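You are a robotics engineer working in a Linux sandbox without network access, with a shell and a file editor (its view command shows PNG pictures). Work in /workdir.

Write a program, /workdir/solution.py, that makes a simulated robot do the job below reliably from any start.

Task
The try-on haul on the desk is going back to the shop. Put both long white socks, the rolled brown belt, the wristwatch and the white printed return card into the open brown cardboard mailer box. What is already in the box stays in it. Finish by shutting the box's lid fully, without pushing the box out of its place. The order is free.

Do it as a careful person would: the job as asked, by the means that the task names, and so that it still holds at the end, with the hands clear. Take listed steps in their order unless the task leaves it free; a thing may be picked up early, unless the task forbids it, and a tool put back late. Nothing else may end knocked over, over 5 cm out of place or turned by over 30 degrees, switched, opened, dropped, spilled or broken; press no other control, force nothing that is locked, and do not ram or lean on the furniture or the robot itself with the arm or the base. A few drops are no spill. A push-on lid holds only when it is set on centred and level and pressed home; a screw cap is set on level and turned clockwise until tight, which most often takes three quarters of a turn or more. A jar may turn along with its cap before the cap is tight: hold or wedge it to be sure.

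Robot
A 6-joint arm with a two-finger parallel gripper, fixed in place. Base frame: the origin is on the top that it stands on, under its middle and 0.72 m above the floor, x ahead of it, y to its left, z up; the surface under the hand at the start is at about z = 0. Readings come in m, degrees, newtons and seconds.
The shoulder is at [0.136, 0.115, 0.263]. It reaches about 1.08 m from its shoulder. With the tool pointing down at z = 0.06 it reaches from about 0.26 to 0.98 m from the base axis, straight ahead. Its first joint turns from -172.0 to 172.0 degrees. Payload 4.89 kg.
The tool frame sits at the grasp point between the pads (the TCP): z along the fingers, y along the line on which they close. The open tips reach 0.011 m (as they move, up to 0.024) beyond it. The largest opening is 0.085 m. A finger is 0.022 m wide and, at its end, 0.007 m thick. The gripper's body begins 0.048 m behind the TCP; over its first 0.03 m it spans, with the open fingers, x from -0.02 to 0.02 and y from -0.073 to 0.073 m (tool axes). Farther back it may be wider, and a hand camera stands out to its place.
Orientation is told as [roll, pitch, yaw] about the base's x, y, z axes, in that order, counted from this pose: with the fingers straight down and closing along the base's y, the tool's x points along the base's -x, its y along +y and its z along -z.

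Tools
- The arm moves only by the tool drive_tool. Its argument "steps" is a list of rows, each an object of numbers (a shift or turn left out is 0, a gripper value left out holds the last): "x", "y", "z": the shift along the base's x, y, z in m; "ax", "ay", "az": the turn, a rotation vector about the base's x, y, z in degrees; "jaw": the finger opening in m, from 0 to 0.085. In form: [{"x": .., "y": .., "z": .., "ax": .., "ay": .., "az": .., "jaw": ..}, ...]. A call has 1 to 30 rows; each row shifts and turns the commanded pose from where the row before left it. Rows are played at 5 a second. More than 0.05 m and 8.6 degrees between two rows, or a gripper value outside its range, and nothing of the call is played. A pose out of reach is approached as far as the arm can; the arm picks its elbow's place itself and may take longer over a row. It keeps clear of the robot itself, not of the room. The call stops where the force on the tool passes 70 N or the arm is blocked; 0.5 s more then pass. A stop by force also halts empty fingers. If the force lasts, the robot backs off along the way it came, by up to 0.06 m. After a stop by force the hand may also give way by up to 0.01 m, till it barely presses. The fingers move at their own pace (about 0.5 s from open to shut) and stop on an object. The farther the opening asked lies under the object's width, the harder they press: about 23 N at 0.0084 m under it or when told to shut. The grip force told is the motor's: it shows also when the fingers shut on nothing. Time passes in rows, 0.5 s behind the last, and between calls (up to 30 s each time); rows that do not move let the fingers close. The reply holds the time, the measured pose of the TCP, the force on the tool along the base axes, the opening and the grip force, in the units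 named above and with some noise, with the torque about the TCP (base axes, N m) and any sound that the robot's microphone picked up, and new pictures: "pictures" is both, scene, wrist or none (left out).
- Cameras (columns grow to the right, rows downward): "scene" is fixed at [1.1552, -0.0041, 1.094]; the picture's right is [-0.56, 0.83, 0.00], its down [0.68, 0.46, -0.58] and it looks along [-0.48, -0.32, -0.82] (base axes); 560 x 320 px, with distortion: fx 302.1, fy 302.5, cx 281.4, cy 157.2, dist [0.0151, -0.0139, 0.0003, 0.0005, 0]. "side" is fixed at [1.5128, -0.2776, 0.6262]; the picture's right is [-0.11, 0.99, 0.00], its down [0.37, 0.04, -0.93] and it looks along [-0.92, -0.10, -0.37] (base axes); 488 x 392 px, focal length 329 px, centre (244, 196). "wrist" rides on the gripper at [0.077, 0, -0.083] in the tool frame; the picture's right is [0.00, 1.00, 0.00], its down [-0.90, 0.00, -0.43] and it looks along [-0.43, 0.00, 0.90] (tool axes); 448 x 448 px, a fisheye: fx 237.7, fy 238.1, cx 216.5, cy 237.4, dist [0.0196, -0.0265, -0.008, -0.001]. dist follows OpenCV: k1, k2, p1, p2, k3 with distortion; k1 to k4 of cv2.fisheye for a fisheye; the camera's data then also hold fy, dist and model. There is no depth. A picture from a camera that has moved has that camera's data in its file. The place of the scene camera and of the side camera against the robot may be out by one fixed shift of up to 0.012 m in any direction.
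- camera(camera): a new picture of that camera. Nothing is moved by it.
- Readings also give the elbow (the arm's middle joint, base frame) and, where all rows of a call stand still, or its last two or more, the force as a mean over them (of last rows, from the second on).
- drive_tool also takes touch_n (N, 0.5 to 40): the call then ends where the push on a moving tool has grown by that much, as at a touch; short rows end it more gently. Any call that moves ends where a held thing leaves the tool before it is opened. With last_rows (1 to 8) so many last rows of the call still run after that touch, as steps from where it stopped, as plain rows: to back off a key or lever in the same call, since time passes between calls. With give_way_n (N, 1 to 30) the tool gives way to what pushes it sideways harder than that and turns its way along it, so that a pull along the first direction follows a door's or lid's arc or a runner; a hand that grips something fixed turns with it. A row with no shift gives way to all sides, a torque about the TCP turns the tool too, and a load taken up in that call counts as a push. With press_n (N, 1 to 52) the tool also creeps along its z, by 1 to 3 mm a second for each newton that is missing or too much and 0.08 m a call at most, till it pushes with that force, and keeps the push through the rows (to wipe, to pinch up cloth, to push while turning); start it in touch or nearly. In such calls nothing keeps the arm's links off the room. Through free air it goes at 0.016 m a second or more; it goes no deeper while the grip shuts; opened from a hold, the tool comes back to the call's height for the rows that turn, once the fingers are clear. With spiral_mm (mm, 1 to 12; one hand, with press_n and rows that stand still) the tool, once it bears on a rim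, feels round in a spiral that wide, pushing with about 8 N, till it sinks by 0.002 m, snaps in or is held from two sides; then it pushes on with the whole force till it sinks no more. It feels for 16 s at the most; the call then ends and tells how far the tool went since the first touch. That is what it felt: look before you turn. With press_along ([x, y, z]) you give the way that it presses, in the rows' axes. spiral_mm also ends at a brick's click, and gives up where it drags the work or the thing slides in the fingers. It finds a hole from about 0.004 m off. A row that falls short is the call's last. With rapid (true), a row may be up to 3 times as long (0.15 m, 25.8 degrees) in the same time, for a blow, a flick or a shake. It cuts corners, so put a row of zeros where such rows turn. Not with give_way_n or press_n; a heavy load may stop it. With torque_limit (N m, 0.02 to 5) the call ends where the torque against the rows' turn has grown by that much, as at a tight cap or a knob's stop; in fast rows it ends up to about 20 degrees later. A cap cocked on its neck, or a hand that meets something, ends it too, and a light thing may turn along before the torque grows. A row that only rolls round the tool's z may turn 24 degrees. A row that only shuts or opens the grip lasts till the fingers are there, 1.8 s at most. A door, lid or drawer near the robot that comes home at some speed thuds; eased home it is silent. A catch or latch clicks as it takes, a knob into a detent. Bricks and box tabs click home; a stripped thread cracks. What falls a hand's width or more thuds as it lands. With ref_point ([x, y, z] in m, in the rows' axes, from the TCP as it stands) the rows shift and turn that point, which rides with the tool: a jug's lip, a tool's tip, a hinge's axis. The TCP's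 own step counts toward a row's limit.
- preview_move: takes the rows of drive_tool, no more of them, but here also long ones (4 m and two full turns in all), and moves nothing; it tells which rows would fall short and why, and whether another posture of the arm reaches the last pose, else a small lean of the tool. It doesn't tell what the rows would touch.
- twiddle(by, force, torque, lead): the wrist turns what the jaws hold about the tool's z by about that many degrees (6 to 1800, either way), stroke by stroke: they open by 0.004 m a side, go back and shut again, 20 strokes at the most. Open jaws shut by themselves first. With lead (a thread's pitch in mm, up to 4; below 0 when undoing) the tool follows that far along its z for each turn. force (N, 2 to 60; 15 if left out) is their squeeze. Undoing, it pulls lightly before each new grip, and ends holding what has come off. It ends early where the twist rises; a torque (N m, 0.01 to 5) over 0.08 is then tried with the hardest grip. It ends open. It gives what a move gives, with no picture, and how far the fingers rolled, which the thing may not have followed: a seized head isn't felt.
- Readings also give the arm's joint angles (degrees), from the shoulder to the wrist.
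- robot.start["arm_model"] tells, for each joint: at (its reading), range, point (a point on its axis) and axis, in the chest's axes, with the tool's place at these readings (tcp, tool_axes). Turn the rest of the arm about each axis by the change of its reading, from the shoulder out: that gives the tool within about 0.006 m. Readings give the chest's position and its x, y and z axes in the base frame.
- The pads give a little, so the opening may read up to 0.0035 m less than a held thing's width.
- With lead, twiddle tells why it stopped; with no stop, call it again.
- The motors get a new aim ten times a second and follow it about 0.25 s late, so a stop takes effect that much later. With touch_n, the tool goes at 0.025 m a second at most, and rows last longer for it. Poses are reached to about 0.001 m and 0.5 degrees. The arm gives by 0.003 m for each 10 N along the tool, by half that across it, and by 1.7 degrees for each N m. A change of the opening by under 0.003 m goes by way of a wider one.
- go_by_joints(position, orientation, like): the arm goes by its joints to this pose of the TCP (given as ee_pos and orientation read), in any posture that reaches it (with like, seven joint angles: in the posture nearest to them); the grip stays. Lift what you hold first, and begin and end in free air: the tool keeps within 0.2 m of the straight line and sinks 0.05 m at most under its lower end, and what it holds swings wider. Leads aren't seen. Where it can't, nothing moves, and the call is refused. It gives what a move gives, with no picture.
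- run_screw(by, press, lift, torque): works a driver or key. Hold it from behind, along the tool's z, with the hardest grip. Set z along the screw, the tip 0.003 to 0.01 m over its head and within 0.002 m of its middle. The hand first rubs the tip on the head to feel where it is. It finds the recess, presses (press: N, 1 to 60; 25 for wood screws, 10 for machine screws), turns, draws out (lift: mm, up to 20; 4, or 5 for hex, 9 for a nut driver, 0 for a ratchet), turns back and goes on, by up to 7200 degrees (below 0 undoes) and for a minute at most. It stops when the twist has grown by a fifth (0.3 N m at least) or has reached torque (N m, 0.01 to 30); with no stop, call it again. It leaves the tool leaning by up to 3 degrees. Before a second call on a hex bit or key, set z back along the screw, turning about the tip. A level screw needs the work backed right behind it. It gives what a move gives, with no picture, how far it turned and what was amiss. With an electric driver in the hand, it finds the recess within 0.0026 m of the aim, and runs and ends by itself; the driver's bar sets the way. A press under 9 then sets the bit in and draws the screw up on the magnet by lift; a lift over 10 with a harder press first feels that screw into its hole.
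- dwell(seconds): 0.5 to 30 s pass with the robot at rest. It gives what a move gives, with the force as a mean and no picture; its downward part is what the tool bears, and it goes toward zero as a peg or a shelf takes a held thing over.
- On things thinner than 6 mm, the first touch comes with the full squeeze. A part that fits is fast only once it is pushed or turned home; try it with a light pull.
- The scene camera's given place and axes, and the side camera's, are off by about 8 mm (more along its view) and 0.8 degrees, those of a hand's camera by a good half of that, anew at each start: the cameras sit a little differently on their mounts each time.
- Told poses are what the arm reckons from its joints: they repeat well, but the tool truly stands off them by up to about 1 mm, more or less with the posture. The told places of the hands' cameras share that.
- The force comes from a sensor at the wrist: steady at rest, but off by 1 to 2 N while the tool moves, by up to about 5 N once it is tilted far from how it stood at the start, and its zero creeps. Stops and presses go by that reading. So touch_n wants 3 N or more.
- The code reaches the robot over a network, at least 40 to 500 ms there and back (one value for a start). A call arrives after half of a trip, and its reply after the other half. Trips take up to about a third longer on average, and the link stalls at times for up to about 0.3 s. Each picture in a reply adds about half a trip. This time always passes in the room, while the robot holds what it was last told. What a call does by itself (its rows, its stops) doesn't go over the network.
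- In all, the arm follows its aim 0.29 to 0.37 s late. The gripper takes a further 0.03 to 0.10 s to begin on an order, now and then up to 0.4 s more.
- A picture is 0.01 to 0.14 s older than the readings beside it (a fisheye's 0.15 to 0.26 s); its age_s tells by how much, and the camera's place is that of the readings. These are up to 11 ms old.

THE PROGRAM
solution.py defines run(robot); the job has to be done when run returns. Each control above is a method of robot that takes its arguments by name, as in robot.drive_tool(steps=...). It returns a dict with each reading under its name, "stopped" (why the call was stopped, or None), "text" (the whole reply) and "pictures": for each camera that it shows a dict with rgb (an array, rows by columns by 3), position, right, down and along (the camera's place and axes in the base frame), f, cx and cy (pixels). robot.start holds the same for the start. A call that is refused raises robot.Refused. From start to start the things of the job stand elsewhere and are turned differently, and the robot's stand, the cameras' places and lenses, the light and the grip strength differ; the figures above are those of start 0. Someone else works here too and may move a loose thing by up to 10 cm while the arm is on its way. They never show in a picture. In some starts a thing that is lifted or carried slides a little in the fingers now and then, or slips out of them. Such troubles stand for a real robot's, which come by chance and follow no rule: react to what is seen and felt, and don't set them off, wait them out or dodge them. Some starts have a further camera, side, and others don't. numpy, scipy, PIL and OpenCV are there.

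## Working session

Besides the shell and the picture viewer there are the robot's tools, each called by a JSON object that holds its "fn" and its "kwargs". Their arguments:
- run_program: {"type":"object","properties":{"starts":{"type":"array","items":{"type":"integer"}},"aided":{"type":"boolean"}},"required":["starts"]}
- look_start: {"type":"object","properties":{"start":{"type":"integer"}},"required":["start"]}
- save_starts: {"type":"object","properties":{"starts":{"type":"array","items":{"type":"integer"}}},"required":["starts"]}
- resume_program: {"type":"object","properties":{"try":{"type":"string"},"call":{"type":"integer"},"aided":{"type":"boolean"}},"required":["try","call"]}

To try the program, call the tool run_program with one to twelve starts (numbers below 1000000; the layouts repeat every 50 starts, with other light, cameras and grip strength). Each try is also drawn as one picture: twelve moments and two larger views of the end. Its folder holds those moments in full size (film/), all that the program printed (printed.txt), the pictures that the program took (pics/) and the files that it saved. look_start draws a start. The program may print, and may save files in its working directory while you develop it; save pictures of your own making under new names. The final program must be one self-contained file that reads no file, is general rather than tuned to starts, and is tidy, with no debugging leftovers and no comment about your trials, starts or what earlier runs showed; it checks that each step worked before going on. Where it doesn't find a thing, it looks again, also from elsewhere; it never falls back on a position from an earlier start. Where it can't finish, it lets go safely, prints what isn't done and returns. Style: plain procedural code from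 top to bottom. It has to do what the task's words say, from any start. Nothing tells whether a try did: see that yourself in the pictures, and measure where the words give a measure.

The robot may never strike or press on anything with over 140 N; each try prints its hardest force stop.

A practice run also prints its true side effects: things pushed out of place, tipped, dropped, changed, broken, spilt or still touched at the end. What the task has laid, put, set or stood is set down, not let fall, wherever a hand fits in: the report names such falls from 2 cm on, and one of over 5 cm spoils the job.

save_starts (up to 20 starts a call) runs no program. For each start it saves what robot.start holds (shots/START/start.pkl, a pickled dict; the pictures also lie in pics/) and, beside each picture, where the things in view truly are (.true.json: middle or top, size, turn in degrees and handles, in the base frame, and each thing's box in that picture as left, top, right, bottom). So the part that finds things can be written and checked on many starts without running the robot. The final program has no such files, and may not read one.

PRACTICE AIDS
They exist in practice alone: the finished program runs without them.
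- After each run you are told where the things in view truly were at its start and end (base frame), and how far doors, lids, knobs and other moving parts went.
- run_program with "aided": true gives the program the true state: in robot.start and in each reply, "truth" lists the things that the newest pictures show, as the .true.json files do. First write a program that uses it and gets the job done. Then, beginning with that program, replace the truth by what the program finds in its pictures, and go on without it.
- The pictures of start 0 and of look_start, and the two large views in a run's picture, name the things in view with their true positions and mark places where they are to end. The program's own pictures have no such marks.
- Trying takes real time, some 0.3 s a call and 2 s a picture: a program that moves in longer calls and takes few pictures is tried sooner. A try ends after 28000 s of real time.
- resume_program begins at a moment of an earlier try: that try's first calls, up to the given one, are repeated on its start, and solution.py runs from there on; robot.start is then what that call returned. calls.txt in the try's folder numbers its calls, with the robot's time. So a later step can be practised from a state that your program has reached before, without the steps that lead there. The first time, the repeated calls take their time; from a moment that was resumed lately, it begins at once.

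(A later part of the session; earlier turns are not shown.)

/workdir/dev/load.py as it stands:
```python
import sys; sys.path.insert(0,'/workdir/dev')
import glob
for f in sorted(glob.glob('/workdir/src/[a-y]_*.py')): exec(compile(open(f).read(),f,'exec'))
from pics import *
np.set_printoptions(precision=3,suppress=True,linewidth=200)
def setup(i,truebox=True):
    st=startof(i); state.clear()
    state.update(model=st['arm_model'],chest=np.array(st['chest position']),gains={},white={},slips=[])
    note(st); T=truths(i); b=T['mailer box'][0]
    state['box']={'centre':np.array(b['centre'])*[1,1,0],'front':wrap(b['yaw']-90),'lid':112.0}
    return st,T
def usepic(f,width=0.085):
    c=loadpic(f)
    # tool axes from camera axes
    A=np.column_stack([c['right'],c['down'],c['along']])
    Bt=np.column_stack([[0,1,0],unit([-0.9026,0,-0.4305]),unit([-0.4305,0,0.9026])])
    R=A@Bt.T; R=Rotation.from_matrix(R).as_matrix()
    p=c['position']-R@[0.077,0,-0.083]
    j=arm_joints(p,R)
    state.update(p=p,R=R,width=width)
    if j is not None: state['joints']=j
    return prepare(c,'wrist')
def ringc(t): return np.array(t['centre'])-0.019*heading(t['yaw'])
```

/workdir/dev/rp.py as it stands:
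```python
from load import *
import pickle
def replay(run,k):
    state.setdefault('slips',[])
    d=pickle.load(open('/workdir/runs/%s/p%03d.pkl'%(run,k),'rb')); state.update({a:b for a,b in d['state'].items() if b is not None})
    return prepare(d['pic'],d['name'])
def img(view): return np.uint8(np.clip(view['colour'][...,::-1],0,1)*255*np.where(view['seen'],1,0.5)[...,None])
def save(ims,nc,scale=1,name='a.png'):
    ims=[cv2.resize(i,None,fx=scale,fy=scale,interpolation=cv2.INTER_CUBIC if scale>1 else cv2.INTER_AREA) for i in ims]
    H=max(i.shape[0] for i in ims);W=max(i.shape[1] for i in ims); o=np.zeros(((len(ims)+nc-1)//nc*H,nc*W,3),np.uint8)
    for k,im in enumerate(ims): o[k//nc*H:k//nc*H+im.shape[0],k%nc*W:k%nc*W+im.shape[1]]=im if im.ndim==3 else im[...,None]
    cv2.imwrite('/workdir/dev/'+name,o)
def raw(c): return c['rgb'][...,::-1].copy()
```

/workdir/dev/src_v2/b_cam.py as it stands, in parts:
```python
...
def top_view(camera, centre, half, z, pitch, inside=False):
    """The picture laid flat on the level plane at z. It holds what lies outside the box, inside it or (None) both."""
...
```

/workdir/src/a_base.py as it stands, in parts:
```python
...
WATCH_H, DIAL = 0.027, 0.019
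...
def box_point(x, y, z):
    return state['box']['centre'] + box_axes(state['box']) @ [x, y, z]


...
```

{"fn": "run_program", "kwargs": {"starts": [4,8,13,14,16,17,18,19], "aided": true}}

```text
start 4: the program ran to its end; ended at 751 s after 330 calls; force stops 0; side effects: none; picture: runs/018_start4/film.png
truly, at the start (base frame, m): white sock middle [0.522, 0.06, 0.008], its own corners (two of the hem, then the upper outer ends) [[0.529, 0.255, 0.01], [0.45, 0.031, 0.009], [0.578, -0.131, 0.01], [0.622, -0.087, 0.011]], the middle of its top edge [0.532, 0.086, 0.006], 100% lying open; mailer box middle [0.834, 0.269, 0.048], turned -135.0 degrees; white sock middle [0.374, -0.035, 0.01], its own corners (two of the hem, then the upper outer ends) [[0.385, 0.153, 0.01], [0.305, -0.071, 0.009], [0.388, -0.125, 0.032], [0.443, -0.121, 0.026]], the middle of its top edge [0.388, -0.017, 0.006], 96% lying open; rolled belt middle [0.287, 0.338, 0.019], turned 52.0 degrees; wristwatch middle [0.396, 0.24, 0.014], turned 18.0 degrees; return card middle [0.682, -0.102, 0.0], its own corners [[0.697, -0.03, 0.0], [0.612, -0.124, 0.0], [0.668, -0.175, 0.0], [0.753, -0.081, 0.0]], 100% lying open; mailer lid middle [1.003, 0.1, 0.276], turned to 112.0 degrees (shut 0.0, open 112.0)
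truly, at the end (base frame, m): white sock middle [0.913, 0.187, 0.037], its own corners (two of the hem, then the upper outer ends) [[1.002, 0.232, 0.034], [0.815, 0.186, 0.034], [0.976, 0.233, 0.007], [0.981, 0.192, 0.006]], the middle of its top edge [0.878, 0.129, 0.046], 49% lying open; mailer box middle [0.834, 0.269, 0.048], turned -135.0 degrees; white sock middle [0.823, 0.27, 0.034], its own corners (two of the hem, then the upper outer ends) [[0.891, 0.293, 0.044], [0.737, 0.285, 0.027], [0.929, 0.32, 0.028], [0.933, 0.265, 0.045]], the middle of its top edge [0.772, 0.205, 0.039], 57% lying open; rolled belt middle [0.703, 0.186, 0.063], turned 100.0 degrees; wristwatch middle [0.804, 0.36, 0.036], turned 155.0 degrees; return card middle [0.929, 0.345, 0.028], its own corners [[0.913, 0.276, 0.05], [1.0, 0.362, 0.013], [0.945, 0.415, 0.007], [0.858, 0.328, 0.041]], 100% lying open; mailer lid middle [0.819, 0.284, 0.117], turned to 7.6 degrees (shut 0.0, open 112.0); navy shorts middle [0.845, 0.278, 0.014], its own corners (two of the hem, then the upper outer ends) [[0.896, 0.481, 0.006], [0.889, 0.475, 0.011], [0.797, 0.398, 0.016], [0.803, 0.397, 0.019]], the middle of its top edge [0.67, 0.254, 0.012], 30% lying open
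truly, parts that move: mailer lid turns from 0 (shut) to 112 (open) degrees: 112 at the start, 7.6 to 112 on the way, 7.6 at the end; parcel scale tare button slides from 0 (shut) to 2 (open) mm: -0 at the start, -0 to -0 on the way, -0 at the end; wide desk drawer slides from 0 (shut) to 328 (open) mm: 0 at the start, 0 to 0 on the way, 0 at the end
the belt: stopped in row 8: the held thing left the tool; the commanded pose is now the measured one
the belt: it is no longer where it was
the belt: dropped at [-0.08  0.17  0.18]
the watch: dropped at [-0.2   0.2   0.18]
the watch: it is no longer where it was
the watch: it is no longer where it was
the watch: it is no longer where it was
the watch: it is no longer where it was
the watch: it is no longer where it was
the card: dropped at [-0.37  0.35  0.23]
not done: the lid is not shut

start 8: the program ran to its end; ended at 889 s after 456 calls; force stops 0; side effects: none; picture: runs/018_start8/film.png
truly, at the start (base frame, m): white sock middle [0.522, 0.06, 0.008], its own corners (two of the hem, then the upper outer ends) [[0.53, 0.255, 0.01], [0.45, 0.031, 0.009], [0.578, -0.131, 0.01], [0.622, -0.087, 0.011]], the middle of its top edge [0.532, 0.086, 0.006], 100% lying open; mailer box middle [0.834, 0.269, 0.048], turned -135.0 degrees; white sock middle [0.374, -0.035, 0.01], its own corners (two of the hem, then the upper outer ends) [[0.385, 0.153, 0.01], [0.305, -0.071, 0.009], [0.388, -0.126, 0.032], [0.443, -0.121, 0.026]], the middle of its top edge [0.388, -0.017, 0.006], 96% lying open; rolled belt middle [0.542, 0.509, 0.019], turned -109.0 degrees; wristwatch middle [0.261, 0.352, 0.014], turned -170.0 degrees; return card middle [0.682, -0.103, 0.0], its own corners [[0.697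, -0.03, 0.0], [0.612, -0.124, 0.0], [0.668, -0.175, 0.0], [0.753, -0.081, 0.0]], 100% lying open; mailer lid middle [1.003, 0.1, 0.276], turned to 112.0 degrees (shut 0.0, open 112.0)
truly, at the end (base frame, m): white sock middle [0.898, 0.191, 0.046], its own corners (two of the hem, then the upper outer ends) [[0.971, 0.252, 0.051], [0.814, 0.181, 0.029], [0.973, 0.225, 0.009], [0.969, 0.18, 0.008]], the middle of its top edge [0.871, 0.122, 0.054], 52% lying open; mailer box middle [0.834, 0.269, 0.048], turned -135.0 degrees; white sock middle [0.816, 0.271, 0.033], its own corners (two of the hem, then the upper outer ends) [[0.876, 0.327, 0.038], [0.733, 0.278, 0.025], [0.885, 0.295, 0.022], [0.915, 0.266, 0.03]], the middle of its top edge [0.771, 0.2, 0.042], 57% lying open; rolled belt middle [0.716, 0.311, 0.037], turned 46.0 degrees; wristwatch middle [0.795, 0.375, 0.034], turned -10.0 degrees; return card middle [0.898, 0.336, 0.035], its own corners [[0.832, 0.313, 0.06], [0.905, 0.406, 0.013], [0.964, 0.359, 0.011], [0.892, 0.266, 0.059]], 100% lying open; mailer lid middle [0.818, 0.285, 0.092], turned to -0.0 degrees (shut 0.0, open 112.0); navy shorts middle [0.844, 0.274, 0.013], its own corners (two of the hem, then the upper outer ends) [[0.901, 0.475, 0.006], [0.894, 0.469, 0.011], [0.799, 0.396, 0.014], [0.805, 0.397, 0.015]], the middle of its top edge [0.667, 0.255, 0.015], 30% lying open
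truly, parts that move: mailer lid turns from 0 (shut) to 112 (open) degrees: 112 at the start, -0 to 112 on the way, -0 at the end; wide desk drawer slides from 0 (shut) to 328 (open) mm: 0 at the start, 0 to 0 on the way, 0 at the end; parcel scale tare button slides from 0 (shut) to 2 (open) mm: -0 at the start, -0 to -0 on the way, -0 at the end
the belt: dropped at [-0.08  0.24  0.15]
the watch: dropped at [-0.2   0.24  0.18]
the card: dropped at [-0.38  0.39  0.23]
the card: it lay where the hand cannot slide it
the card: it lay where the hand cannot slide it
the card: it lay where the hand cannot slide it
the card: it lay where the hand cannot slide it
the card: it is no longer where it was
the card: it is no longer where it was
the card: it is no longer where it was
the card: it is no longer where it was
the card: it is no longer where it was
the card: it is no longer where it was
the card: dropped at [-0.28  0.16  0.25]
the lid is shut

start 13: the program ran to its end; ended at 560 s after 272 calls; force stops 0; side effects: none; picture: runs/018_start13/film.png
truly, at the start (base frame, m): white sock middle [0.327, 0.512, 0.008], its own corners (two of the hem, then the upper outer ends) [[0.194, 0.655, 0.01], [0.296, 0.44, 0.009], [0.502, 0.416, 0.01], [0.502, 0.478, 0.011]], the middle of its top edge [0.316, 0.537, 0.006], 100% lying open; mailer box middle [0.4, 0.88, 0.048], turned -90.0 degrees; white sock middle [0.29, 0.34, 0.01], its own corners (two of the hem, then the upper outer ends) [[0.164, 0.48, 0.01], [0.266, 0.265, 0.009], [0.363, 0.286, 0.032], [0.399, 0.328, 0.026]], the middle of its top edge [0.286, 0.362, 0.006], 96% lying open; rolled belt middle [0.121, 0.87, 0.019], turned 84.0 degrees; wristwatch middle [-0.01, 0.439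, 0.014], turned -87.0 degrees; return card middle [0.555, 0.51, 0.0], its own corners [[0.514, 0.571, 0.0], [0.52, 0.445, 0.0], [0.596, 0.449, 0.0], [0.59, 0.575, 0.0]], 100% lying open; mailer lid middle [0.639, 0.88, 0.276], turned to 112.0 degrees (shut 0.0, open 112.0)
truly, at the end (base frame, m): white sock middle [0.516, 0.831, 0.037], its own corners (two of the hem, then the upper outer ends) [[0.543, 0.918, 0.041], [0.448, 0.765, 0.038], [0.53, 0.919, 0.008], [0.554, 0.882, 0.007]], the middle of its top edge [0.533, 0.761, 0.033], 48% lying open; mailer box middle [0.4, 0.88, 0.048], turned -90.0 degrees; white sock middle [0.406, 0.863, 0.035], its own corners (two of the hem, then the upper outer ends) [[0.42, 0.921, 0.058], [0.344, 0.801, 0.024], [0.425, 0.95, 0.023], [0.455, 0.933, 0.027]], the middle of its top edge [0.426, 0.792, 0.045], 54% lying open; rolled belt middle [0.302, 0.781, 0.033], turned -76.0 degrees; wristwatch middle [0.304, 0.918, 0.035], turned -89.0 degrees; return card middle [0.415, 0.972, 0.039], its own corners [[0.376, 1.029, 0.012], [0.378, 0.915, 0.068], [0.454, 0.915, 0.066], [0.452, 1.03, 0.011]], 98% lying open; mailer lid middle [0.377, 0.88, 0.092], turned to -0.0 degrees (shut 0.0, open 112.0); tape measure middle [0.26, 0.72, 0.037], turned -90.0 degrees; navy shorts middle [0.402, 0.891, 0.013], its own corners (two of the hem, then the upper outer ends) [[0.301, 1.073, 0.006], [0.3, 1.064, 0.011], [0.285, 0.946, 0.015], [0.291, 0.953, 0.019]], the middle of its top edge [0.29, 0.754, 0.007], 30% lying open; parcel scale tare button middle [0.184, 1.18, 0.019], slid to -0.0 (shut 0.0, open 0.002)
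truly, parts that move: mailer lid turns from 0 (shut) to 112 (open) degrees: 112 at the start, -0 to 112 on the way, -0 at the end; parcel scale tare button slides from 0 (shut) to 2 (open) mm: -0 at the start, -0 to -0 on the way, -0 at the end
the belt: dropped at [0.03 0.23 0.17]
the belt: it lay where the hand cannot grip it
the belt: it is no longer where it was
the watch: dropped at [-0.15  0.19  0.17]
the card: dropped at [-0.23  0.14  0.25]
the lid is shut

start 14: the program ran to its end; ended at 428 s after 200 calls; force stops 0; side effects: wristwatch was dropped, not set down; wristwatch was let fall 12 cm into its place; picture: runs/018_start14/film.png
truly, at the start (base frame, m): white sock middle [0.522, 0.06, 0.008], its own corners (two of the hem, then the upper outer ends) [[0.529, 0.255, 0.01], [0.45, 0.031, 0.009], [0.578, -0.131, 0.01], [0.622, -0.087, 0.011]], the middle of its top edge [0.532, 0.086, 0.006], 100% lying open; mailer box middle [0.834, 0.269, 0.048], turned -135.0 degrees; white sock middle [0.374, -0.035, 0.01], its own corners (two of the hem, then the upper outer ends) [[0.385, 0.153, 0.01], [0.305, -0.071, 0.009], [0.388, -0.125, 0.032], [0.443, -0.121, 0.026]], the middle of its top edge [0.388, -0.017, 0.006], 96% lying open; rolled belt middle [0.566, 0.408, 0.019], turned 65.0 degrees; wristwatch middle [0.236, 0.221, 0.014], turned 106.0 degrees; return card middle [0.682, -0.102, 0.0], its own corners [[0.697, -0.03, 0.0], [0.612, -0.124, 0.0], [0.668, -0.175, 0.0], [0.753, -0.081, 0.0]], 100% lying open; mailer lid middle [1.003, 0.1, 0.276], turned to 112.0 degrees (shut 0.0, open 112.0)
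truly, at the end (base frame, m): white sock middle [0.906, 0.181, 0.037], its own corners (two of the hem, then the upper outer ends) [[0.963, 0.236, 0.054], [0.825, 0.184, 0.033], [0.965, 0.216, 0.007], [0.966, 0.178, 0.007]], the middle of its top edge [0.871, 0.107, 0.039], 49% lying open; mailer box middle [0.834, 0.269, 0.048], turned -135.0 degrees; white sock middle [0.821, 0.266, 0.034], its own corners (two of the hem, then the upper outer ends) [[0.882, 0.319, 0.041], [0.739, 0.275, 0.027], [0.895, 0.295, 0.022], [0.922, 0.259, 0.034]], the middle of its top edge [0.773, 0.197, 0.042], 57% lying open; rolled belt middle [0.718, 0.307, 0.037], turned 50.0 degrees; wristwatch middle [0.685, 0.33, 0.055], turned 52.0 degrees; return card middle [0.916, 0.325, 0.035], its own corners [[0.903, 0.257, 0.06], [0.984, 0.34, 0.01], [0.93, 0.394, 0.011], [0.848, 0.31, 0.06]], 100% lying open; mailer lid middle [0.818, 0.285, 0.092], turned to -0.0 degrees (shut 0.0, open 112.0); tape measure middle [0.622, 0.255, 0.037], turned -135.0 degrees; navy shorts middle [0.844, 0.274, 0.014], its own corners (two of the hem, then the upper outer ends) [[0.901, 0.475, 0.006], [0.893, 0.469, 0.011], [0.8, 0.395, 0.018], [0.808, 0.396, 0.02]], the middle of its top edge [0.667, 0.257, 0.015], 30% lying open; parcel scale tare button middle [0.894, 0.634, 0.019], slid to -0.0 (shut 0.0, open 0.002)
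truly, parts that move: mailer lid turns from 0 (shut) to 112 (open) degrees: 112 at the start, -0 to 112 on the way, -0 at the end; wide desk drawer slides from 0 (shut) to 328 (open) mm: 0 at the start, 0 to 0 on the way, 0 at the end; parcel scale tare button slides from 0 (shut) to 2 (open) mm: -0 at the start, -0 to -0 on the way, -0 at the end
the belt: dropped at [-0.06  0.25  0.17]
the watch: dropped at [-0.09  0.17  0.19]
the card: dropped at [-0.23  0.13  0.25]
the lid is shut

start 16: the program ran to its end; ended at 518 s after 226 calls; force stops 0; side effects: rolled belt was dropped, not set down; rolled belt was let fall 13 cm into its place; picture: runs/018_start16/film.png
truly, at the start (base frame, m): white sock middle [0.522, 0.06, 0.008], its own corners (two of the hem, then the upper outer ends) [[0.529, 0.255, 0.01], [0.45, 0.031, 0.009], [0.578, -0.131, 0.01], [0.622, -0.087, 0.011]], the middle of its top edge [0.532, 0.086, 0.006], 100% lying open; mailer box middle [0.834, 0.269, 0.048], turned -135.0 degrees; white sock middle [0.374, -0.035, 0.01], its own corners (two of the hem, then the upper outer ends) [[0.385, 0.153, 0.01], [0.305, -0.071, 0.009], [0.388, -0.125, 0.032], [0.443, -0.121, 0.026]], the middle of its top edge [0.388, -0.017, 0.006], 96% lying open; rolled belt middle [0.413, 0.495, 0.019], turned 148.0 degrees; wristwatch middle [0.217, 0.3, 0.014], turned 49.0 degrees; return card middle [0.682, -0.102, 0.0], its own corners [[0.697, -0.03, 0.0], [0.612, -0.124, 0.0], [0.668, -0.175, 0.0], [0.753, -0.081, 0.0]], 100% lying open; mailer lid middle [1.003, 0.1, 0.276], turned to 112.0 degrees (shut 0.0, open 112.0)
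truly, at the end (base frame, m): white sock middle [0.909, 0.187, 0.038], its own corners (two of the hem, then the upper outer ends) [[0.982, 0.243, 0.046], [0.817, 0.183, 0.035], [0.972, 0.228, 0.007], [0.979, 0.189, 0.007]], the middle of its top edge [0.876, 0.12, 0.044], 50% lying open; mailer box middle [0.834, 0.269, 0.048], turned -135.0 degrees; white sock middle [0.822, 0.267, 0.034], its own corners (two of the hem, then the upper outer ends) [[0.881, 0.322, 0.039], [0.738, 0.272, 0.029], [0.893, 0.295, 0.022], [0.918, 0.258, 0.033]], the middle of its top edge [0.78, 0.195, 0.043], 56% lying open; rolled belt middle [0.731, 0.34, 0.033], turned 65.0 degrees; wristwatch middle [0.812, 0.375, 0.032], turned -115.0 degrees; return card middle [0.915, 0.326, 0.036], its own corners [[0.903, 0.258, 0.062], [0.983, 0.342, 0.01], [0.928, 0.394, 0.011], [0.847, 0.31, 0.06]], 100% lying open; mailer lid middle [0.818, 0.285, 0.092], turned to -0.0 degrees (shut 0.0, open 112.0); navy shorts middle [0.843, 0.274, 0.014], its own corners (two of the hem, then the upper outer ends) [[0.896, 0.475, 0.006], [0.889, 0.469, 0.011], [0.799, 0.392, 0.015], [0.805, 0.385, 0.017]], the middle of its top edge [0.668, 0.257, 0.016], 29% lying open; parcel scale tare button middle [0.894, 0.634, 0.019], slid to -0.0 (shut 0.0, open 0.002)
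truly, parts that move: mailer lid turns from 0 (shut) to 112 (open) degrees: 112 at the start, -0 to 112 on the way, -0 at the end; wide desk drawer slides from 0 (shut) to 328 (open) mm: 0 at the start, 0 to 0 on the way, 0 at the end; parcel scale tare button slides from 0 (shut) to 2 (open) mm: -0 at the start, -0 to -0 on the way, -0 at the end; left top desk drawer slides from 0 (shut) to 367 (open) mm: 0 at the start, 0 to 0 on the way, 0 at the end
the belt: it is no longer where it was
the belt: dropped at [-0.06  0.21  0.18]
the watch: dropped at [-0.26  0.25  0.17]
the card: dropped at [-0.23  0.13  0.25]
the card: it lay where the hand cannot slide it
the lid is shut

start 17: the program ran to its end; ended at 497 s after 242 calls; force stops 0; side effects: return card on the floor; picture: runs/018_start17/film.png
truly, at the start (base frame, m): white sock middle [0.558, 0.095, 0.008], its own corners (two of the hem, then the upper outer ends) [[0.565, 0.291, 0.01], [0.485, 0.067, 0.009], [0.613, -0.096, 0.01], [0.657, -0.052, 0.011]], the middle of its top edge [0.568, 0.121, 0.006], 100% lying open; mailer box middle [0.87, 0.304, 0.048], turned -135.0 degrees; white sock middle [0.41, 0.0, 0.01], its own corners (two of the hem, then the upper outer ends) [[0.42, 0.188, 0.01], [0.341, -0.036, 0.009], [0.423, -0.09, 0.032], [0.479, -0.086, 0.026]], the middle of its top edge [0.423, 0.019, 0.006], 96% lying open; rolled belt middle [0.493, 0.579, 0.019], turned -65.0 degrees; wristwatch middle [0.376, 0.49, 0.014], turned -142.0 degrees; return card middle [0.718, -0.067, 0.0], its own corners [[0.732, 0.006, 0.0], [0.647, -0.089, 0.0], [0.703, -0.14, 0.0], [0.788, -0.045, 0.0]], 100% lying open; mailer lid middle [1.039, 0.135, 0.276], turned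 to 112.0 degrees (shut 0.0, open 112.0)
truly, at the end (base frame, m): white sock middle [0.955, 0.24, 0.036], its own corners (two of the hem, then the upper outer ends) [[1.088, 0.313, 0.021], [0.918, 0.269, 0.049], [0.9, 0.275, 0.025], [0.946, 0.233, 0.039]], the middle of its top edge [0.972, 0.207, 0.047], 60% lying open; mailer box middle [0.87, 0.304, 0.048], turned -135.0 degrees; white sock middle [0.854, 0.326, 0.033], its own corners (two of the hem, then the upper outer ends) [[0.911, 0.378, 0.047], [0.769, 0.324, 0.023], [0.935, 0.365, 0.021], [0.964, 0.339, 0.035]], the middle of its top edge [0.816, 0.248, 0.041], 56% lying open; rolled belt middle [0.739, 0.302, 0.041], turned -83.0 degrees; wristwatch middle [0.834, 0.445, 0.024], turned -9.0 degrees; return card middle [-1.145, 1.665, -0.658], its own corners [[-1.181, 1.647, -0.595], [-1.162, 1.629, -0.72], [-1.109, 1.683, -0.72], [-1.127, 1.701, -0.595]], 22% lying open; mailer lid middle [0.854, 0.32, 0.092], turned to -0.0 degrees (shut 0.0, open 112.0); navy shorts middle [0.88, 0.312, 0.014], its own corners (two of the hem, then the upper outer ends) [[0.934, 0.514, 0.006], [0.927, 0.507, 0.011], [0.834, 0.431, 0.014], [0.841, 0.428, 0.015]], the middle of its top edge [0.706, 0.29, 0.01], 29% lying open; parcel scale tare button middle [0.929, 0.669, 0.019], slid to -0.0 (shut 0.0, open 0.002)
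truly, parts that move: mailer lid turns from 0 (shut) to 112 (open) degrees: 112 at the start, -0 to 112 on the way, -0 at the end; parcel scale tare button slides from 0 (shut) to 2 (open) mm: -0 at the start, -0 to -0 on the way, -0 at the end; wide desk drawer slides from 0 (shut) to 328 (open) mm: 0 at the start, 0 to 0 on the way, 0 at the end; left top desk drawer slides from 0 (shut) to 367 (open) mm: 0 at the start, 0 to 0 on the way, 0 at the end; left middle desk drawer slides from 0 (shut) to 367 (open) mm: 0 at the start, 0 to 0 on the way, 0 at the end
the belt: dropped at [-0.12  0.16  0.17]
the watch: dropped at [-0.05  0.19  0.18]
the card: dropped at [-0.3   0.17  0.25]
not done: the card is nowhere to be seen
the lid is shut

start 18: the program ran to its end; ended at 525 s after 277 calls; force stops 0; side effects: return card on the floor; rolled belt was dropped, not set down; wristwatch was dropped, not set down; rolled belt was let fall 11 cm into its place; wristwatch was let fall 12 cm into its place; picture: runs/018_start18/film.png
truly, at the start (base frame, m): white sock middle [0.593, 0.131, 0.008], its own corners (two of the hem, then the upper outer ends) [[0.6, 0.326, 0.01], [0.521, 0.102, 0.009], [0.649, -0.061, 0.01], [0.693, -0.017, 0.011]], the middle of its top edge [0.603, 0.157, 0.006], 100% lying open; mailer box middle [0.905, 0.339, 0.048], turned -135.0 degrees; white sock middle [0.445, 0.035, 0.01], its own corners (two of the hem, then the upper outer ends) [[0.455, 0.223, 0.01], [0.376, -0.001, 0.009], [0.459, -0.055, 0.032], [0.514, -0.051, 0.026]], the middle of its top edge [0.458, 0.054, 0.006], 96% lying open; rolled belt middle [0.512, 0.402, 0.019], turned 155.0 degrees; wristwatch middle [0.275, 0.191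, 0.014], turned 123.0 degrees; return card middle [0.753, -0.032, 0.0], its own corners [[0.767, 0.041, 0.0], [0.682, -0.054, 0.0], [0.739, -0.104, 0.0], [0.824, -0.01, 0.0]], 100% lying open; mailer lid middle [1.074, 0.171, 0.276], turned to 112.0 degrees (shut 0.0, open 112.0)
truly, at the end (base frame, m): white sock middle [0.978, 0.258, 0.038], its own corners (two of the hem, then the upper outer ends) [[1.056, 0.302, 0.047], [0.887, 0.259, 0.029], [1.061, 0.312, 0.01], [1.059, 0.271, 0.007]], the middle of its top edge [0.938, 0.191, 0.048], 51% lying open; mailer box middle [0.905, 0.339, 0.048], turned -135.0 degrees; white sock middle [0.888, 0.343, 0.035], its own corners (two of the hem, then the upper outer ends) [[0.94, 0.403, 0.045], [0.806, 0.348, 0.025], [0.962, 0.381, 0.022], [0.983, 0.343, 0.027]], the middle of its top edge [0.846, 0.271, 0.041], 60% lying open; rolled belt middle [0.79, 0.397, 0.034], turned 59.0 degrees; wristwatch middle [0.6, 0.314, 0.015], turned 127.0 degrees; return card middle [-0.392, -2.834, -0.683], its own corners [[-0.355, -2.887, -0.647], [-0.445, -2.797, -0.647], [-0.429, -2.78, -0.72], [-0.339, -2.871, -0.72]], 38% lying open; mailer lid middle [0.889, 0.356, 0.092], turned to -0.0 degrees (shut 0.0, open 112.0); navy shorts middle [0.914, 0.346, 0.014], its own corners (two of the hem, then the upper outer ends) [[0.971, 0.547, 0.006], [0.964, 0.541, 0.011], [0.87, 0.467, 0.018], [0.875, 0.468, 0.021]], the middle of its top edge [0.737, 0.327, 0.015], 30% lying open
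truly, parts that move: mailer lid turns from 0 (shut) to 112 (open) degrees: 112 at the start, -0 to 112 on the way, -0 at the end; wide desk drawer slides from 0 (shut) to 328 (open) mm: 0 at the start, 0 to 0 on the way, 0 at the end; parcel scale tare button slides from 0 (shut) to 2 (open) mm: -0 at the start, -0 to -0 on the way, -0 at the end
the belt: dropped at [-0.08  0.19  0.18]
the watch: dropped at [-0.24  0.2   0.18]
the watch: stopped in row 3: the held thing left the tool; the commanded pose is now the measured one
the card: dropped at [-0.33  0.26  0.23]
not done: the watch is nowhere to be seen
not done: the card is nowhere to be seen
the lid is shut

start 19: the program ran to its end; ended at 499 s after 240 calls; force stops 0; side effects: none; picture: runs/018_start19/film.png
truly, at the start (base frame, m): white sock middle [0.411, -0.327, 0.008], its own corners (two of the hem, then the upper outer ends) [[0.555, -0.194, 0.01], [0.34, -0.296, 0.009], [0.316, -0.502, 0.01], [0.378, -0.502, 0.011]], the middle of its top edge [0.437, -0.316, 0.006], 100% lying open; mailer box middle [0.78, -0.4, 0.048], turned 180.0 degrees; white sock middle [0.24, -0.29, 0.01], its own corners (two of the hem, then the upper outer ends) [[0.38, -0.164, 0.01], [0.165, -0.266, 0.009], [0.185, -0.363, 0.032], [0.228, -0.399, 0.026]], the middle of its top edge [0.262, -0.286, 0.006], 96% lying open; rolled belt middle [0.889, 0.019, 0.019], turned -174.0 degrees; wristwatch middle [0.346, 0.039, 0.014], turned -164.0 degrees; return card middle [0.41, -0.555, 0.0], its own corners [[0.471, -0.514, 0.0], [0.344, -0.521, 0.0], [0.348, -0.596, 0.0], [0.475, -0.59, 0.0]], 100% lying open; mailer lid middle [0.78, -0.639, 0.276], turned to 112.0 degrees (shut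 0.0, open 112.0)
truly, at the end (base frame, m): white sock middle [0.784, -0.5, 0.042], its own corners (two of the hem, then the upper outer ends) [[0.874, -0.552, 0.012], [0.742, -0.438, 0.045], [0.811, -0.46, 0.031], [0.802, -0.518, 0.041]], the middle of its top edge [0.768, -0.528, 0.053], 59% lying open; mailer box middle [0.78, -0.401, 0.048], turned 180.0 degrees; white sock middle [0.779, -0.376, 0.033], its own corners (two of the hem, then the upper outer ends) [[0.855, -0.382, 0.042], [0.721, -0.313, 0.023], [0.862, -0.417, 0.022], [0.864, -0.451, 0.032]], the middle of its top edge [0.695, -0.398, 0.042], 58% lying open; rolled belt middle [0.688, -0.298, 0.038], turned -165.0 degrees; wristwatch middle [0.878, -0.281, 0.024], turned -62.0 degrees; return card middle [0.889, -0.411, 0.034], its own corners [[0.838, -0.46, 0.057], [0.953, -0.437, 0.008], [0.94, -0.363, 0.011], [0.825, -0.385, 0.06]], 100% lying open; mailer lid middle [0.78, -0.378, 0.092], turned to -0.0 degrees (shut 0.0, open 112.0); navy shorts middle [0.792, -0.403, 0.014], its own corners (two of the hem, then the upper outer ends) [[0.973, -0.299, 0.006], [0.963, -0.299, 0.011], [0.845, -0.286, 0.018], [0.853, -0.293, 0.02]], the middle of its top edge [0.654, -0.294, 0.013], 29% lying open; parcel scale tare button middle [1.08, -0.184, 0.019], slid to -0.0 (shut 0.0, open 0.002)
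truly, parts that move: mailer lid turns from 0 (shut) to 112 (open) degrees: 112 at the start, -0 to 112 on the way, -0 at the end; parcel scale tare button slides from 0 (shut) to 2 (open) mm: -0 at the start, -0 to -0 on the way, -0 at the end; wide desk drawer slides from 0 (shut) to 328 (open) mm: 0 at the start, 0 to 0 on the way, 0 at the end; left top desk drawer slides from 0 (shut) to 367 (open) mm: 0 at the start, 0 to 0 on the way, 0 at the end
the belt: dropped at [0.05 0.24 0.17]
the watch: dropped at [-0.12  0.17  0.19]
the card: dropped at [-0.38  0.4   0.23]
the lid is shut
```

```bash
cd /workdir && f(){ awk "/$2/{n++} n" runs/$1/log.txt | grep -v 'look:\|^  pic\|box 0' | sed 's/array//g; s/tilt //; s/stopped in//' | cut -c1-150 | sed -n "$3"; }; grep -n "pack_card" runs/018_start17/log.txt | tail -8 | cut -c1-170; echo; grep -n "pack_card" runs/018_start18/log.txt | tail -6 | cut -c1-170; echo;  grep -n 'watch \[\|^  pic' runs/018_start4/log.txt | sed 's/array//g' | paste -sd' ' | sed 's/[0-9]*:  *//g; s/wrist white [0-9]*//g' | cut -c1-2500; echo; grep -n 'watch \[\|^  pic' runs/018_start18/log.txt | sed 's/array//g' | paste -sd' ' | sed 's/[0-9]*:  *//g; s/wrist white [0-9]*//g' | cut -c1-1500
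```

```text
200:#160 340.7 [-0.251  0.632 -0.002] tilt 88 F [1.1, 3.6, 2.2] w 0.04 ['travel:283', 'pack_card:1304'] 
201:#161 344.6 [-0.252  0.562 -0.002] tilt 88 F [1.0, 4.0, 2.0] w 0.04 ['pack_card:1305', 'pack:1426'] 
202:#162 347.0 [-0.252  0.562 -0.001] tilt 88 F [1.1, 4.0, 2.2] w 0.0016 ['close_fingers:917', 'pack_card:1308'] 
203:#163 349.7 [-0.25   0.512  0.099] tilt 88 F [1.2, 3.7, 1.8] w 0.0016 ['pack_card:1314', 'pack:1426'] 
204:#164 355.7 [-0.3   0.17  0.25] tilt 0 F [-0.4, 0.0, 1.0] w 0.0016 ['travel:283', 'pack_card:1316'] 
205:#165 357.7 [-0.3   0.17  0.25] tilt 0 F [-0.4, -0.1, 1.1] w 0.0136 ['travel:283', 'pack_card:1316'] 
206:#166 359.1 [-0.3   0.17  0.25] tilt 0 F [-0.3, 0.0, 1.2] w 0.0 ['travel:283', 'pack_card:1316'] 

212:#163 318.5 [-0.364  0.568 -0.   ] tilt 88 F [-3.4, 0.2, -2.2] w 0.0402 ['pack_card:1305', 'pack:1426'] 
213:#164 321.4 [-0.364  0.568 -0.001] tilt 88 F [-3.0, 0.0, -1.8] w 0.0016 ['close_fingers:917', 'pack_card:1308'] 
214:#165 324.0 [-0.363  0.517  0.099] tilt 88 F [-3.4, 0.0, -2.5] w 0.0016 ['pack_card:1314', 'pack:1426'] 
215:#166 328.6 [-0.332  0.261  0.231] tilt 23 F [-1.2, 0.5, -0.8] w 0.0016 ['travel:283', 'pack_card:1316'] 
216:#167 330.6 [-0.333  0.261  0.231] tilt 24 F [-1.4, 0.6, -0.7] w 0.0137 ['travel:283', 'pack_card:1316'] 
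217:#168 331.9 [-0.333  0.261  0.231] tilt 24 F [-1.3, 0.4, -0.7] w 0.0 ['travel:283', 'pack_card:1316'] 

pic 1  pic 2 scene white 238 pic 3  pic 4  pic 5  pic 6  pic 7  pic 8  pic 9  pic 10  pic 11  pic 12  pic 13  pic 14  pic 15  pic 16  pic 17  pic 18  pic 19  pic 20  pic 21  watch [(([-0.333,  0.291]), 0.717, -26), (([0.365, 0.219]), 0.384, -57)] pic 22  watch [(([-0.335,  0.286]), 0.855, -26)] pic 23  watch [(([-0.343,  0.293]), 0.837, -25)] pic 24  watch [(([-0.334,  0.285]), 0.816, -26)] pic 25  pic 26  watch [] pic 27  watch [] watch [(([-0.333,  0.291]), 0.717, -26), (([0.365, 0.219]), 0.384, -57)] pic 28  watch [(([-0.245,  0.434]), 0.362, -51)] watch [(([-0.335,  0.282]), 0.601, -20), (([-0.21 , -0.395]), 0.336, -121)] pic 29  watch [] pic 30  watch [] pic 31  watch [(([-0.236,  0.441]), 0.499, -27)] pic 32  watch [(([-0.225,  0.453]), 0.72, -24)] pic 33  watch [(([-0.259,  0.468]), 0.142, 142)] pic 34  pic 35  watch [(([-0.227,  0.453]), 0.596, -23)] pic 36  watch [(([-0.258,  0.467]), 0.166, 143)] pic 37  pic 38  watch [(([-0.227,  0.454]), 0.669, -24)] pic 39  watch [(([-0.262,  0.469]), 0.196, 144)] pic 40  pic 41  watch [(([-0.227,  0.454]), 0.673, -23)] pic 42  watch [] pic 43  pic 44  watch [(([-0.226,  0.453]), 0.644, -24)] pic 45  watch [(([-0.265,  0.472]), 0.201, 142)] pic 46  pic 47  watch [(([-0.227,  0.454]), 0.685, -25)] pic 48  watch [(([-0.237,  0.461]), 0.561, -26)] pic 49  watch [(([-0.231,  0.452]), 0.561, -26)] pic 50  pic 51  pic 52  pic 53  pic 54  pic 55  pic 56  pic 57  pic 58  pic 59  pic 60  pic 61  pic 62  pic 63  pic 64  pic 65  pic 66  pic 67  pic 68  pic 69  pic 70 

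pic 1  pic 2 scene white 191 pic 3  pic 4  pic 5  pic 6  pic 7  pic 8  pic 9  pic 10  pic 11  pic 12  pic 13  pic 14  watch [(([0.365, 0.206]), 0.52, -57)] watch [(([-0.549,  0.341]), 0.722, -63)] pic 15  watch [(([-0.545,  0.34 ]), 0.884, -103)] pic 16  watch [(([-0.549,  0.336]), 0.695, -103)] pic 17  watch [(([-0.546,  0.344]), 0.606, -91)] pic 18  pic 19  watch [(([-0.243,  0.198]), 0.873, -105)] pic 20  watch [(([-0.245,  0.193]), 0.744, -90)] pic 21  watch [(([-0.243,  0.201]), 0.778, -105)] pic 22  pic 23  watch [] pic 24  watch [] watch [(([0.365, 0.206]), 0.52, -57)] watch [(([-0.549,  0.341]), 0.722, -63)] pic 25  watch [] pic 26  watch [] pic 27  watch [(([-0.224,  0.193]), 0.69, -87), (([0.343, 0.211]), 0.419, 40)] pic 28  watch [] pic 29  watch [] pic 30  watch [(([-0.478,  0.53 ]), -0.098, 11)] pic 31  watch [] pic 32  watch [] pic 33  watch [(([-0.217,  0.187]), 0.212, -41)] pic 34  pic 35  pic 36  pic 37  pic 38  pic 39  pic 40  pic 41  pic 42  pic 43  pic 44  pic 45  pic 46  pic 47  pic 48  pic 49  pic 50  watch [(([0.365, 0.206]), 0.52, -57)] watch [(([-0.549,  0.341]), 0.722, -63)] pic 51  watch [] pic 52  watch [] pic 53  watch [(([-0.225,  0.193]), 0.682, -90), (([0.345, 0.212]), 0.395, 39)] pic 54  watch [] pic 55  watch [] pic 56  watch [] pic 57  watch [] pic 58  watch [] pic 59  watch [] pic 60  pic 61  pic 62  pic 63  pic 64  pic 65  pic 66  pic 67  pic 68  pic 69  pic 70  pic 71 
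```

```bash
cd /workdir/dev && cat > t.py <<'E'
from rp import *
ims=[]
for run,xy,ks in (('018_start4',(-0.227,0.453),(28,32,33,36,42,48)),('018_start18',(-0.225,0.193),(19,21,23,27,28,33))):
    for k in ks:
        c=replay(run,k); v=top_view(c,box_point(*xy,0),0.08,WATCH_H,0.001); im=img(v)
        cv2.putText(im,'%d'%k,(2,12),0,0.4,(0,255,0)); ims.append(im)
save(ims,6,1.6)
E
python3 t.py; grep -B9 -A3 'row 3: the held' ../runs/018_start18/log.txt | grep '^#' | cut -c1-170;  grep -A14 "pic 25 " ../runs/018_start4/log.txt | cut -c1-150| head -3
```

```text
#92 192.5 [-0.25   0.224  0.091] tilt 32 F [-1.1, -0.2, -1.4] w 0.0846 ['travel:283', 'look_closely:1017'] 
#93 194.4 [-0.25   0.226  0.066] tilt 32 F [-0.9, -0.1, -1.4] w 0.0846 ['look_closely:1018', 'locate:1031'] 
#94 195.4 [-0.25   0.226  0.066] tilt 32 F [-1.0, 0.0, -1.1] w 0.0846 ['look:388', 'look_closely:1020'] 
#96 197.3 [-0.251  0.226  0.068] tilt 32 F [-0.8, -0.3, -1.0] w 0.0722 ['take:1040', 'pack_rigid:1069'] 
#97 199.7 [-0.246  0.205  0.035] tilt 32 F [-1.2, -0.1, -1.2] w 0.0722 ['take:1041', 'pack_rigid:1069'] 
#98 202.2 [-0.246  0.205  0.035] tilt 32 F [-1.1, -0.1, 1.3] w 0.0421 ['close_fingers:917', 'take:1042'] 
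#99 204.4 [-0.246  0.205  0.084] tilt 32 F [-1.6, -0.5, -1.0] w 0.0 ['carry_to_wall:1055', 'pack_rigid:1070'] stopped in row 3: the held thing left the tool; the commande
#100 205.8 [-0.246  0.205  0.084] tilt 32 F [-1.4, -0.4, -1.3] w 0.025 ['set_fingers:235', 'let_go:1400'] 
#101 207.2 [-0.246  0.205  0.17 ] tilt 32 F [-1.2, 0.1, -1.7] w 0.025 ['let_go:1401', 'pack:1432'] 
#102 211.6 [-0.069  0.023  0.255] tilt 12 F [0.0, 0.2, -0.7] w 0.085 ['travel:283', 'view_of:793'] 
  pic 25 wrist white 260
    box 0.72 [0.836 0.269] 135.5 115.0
#117 271.9 [-0.203  0.198  0.181] tilt 1 F [0.8, 0.1, -0.4] w 0.0851 ['travel:283', 'view_of:793'] 
```

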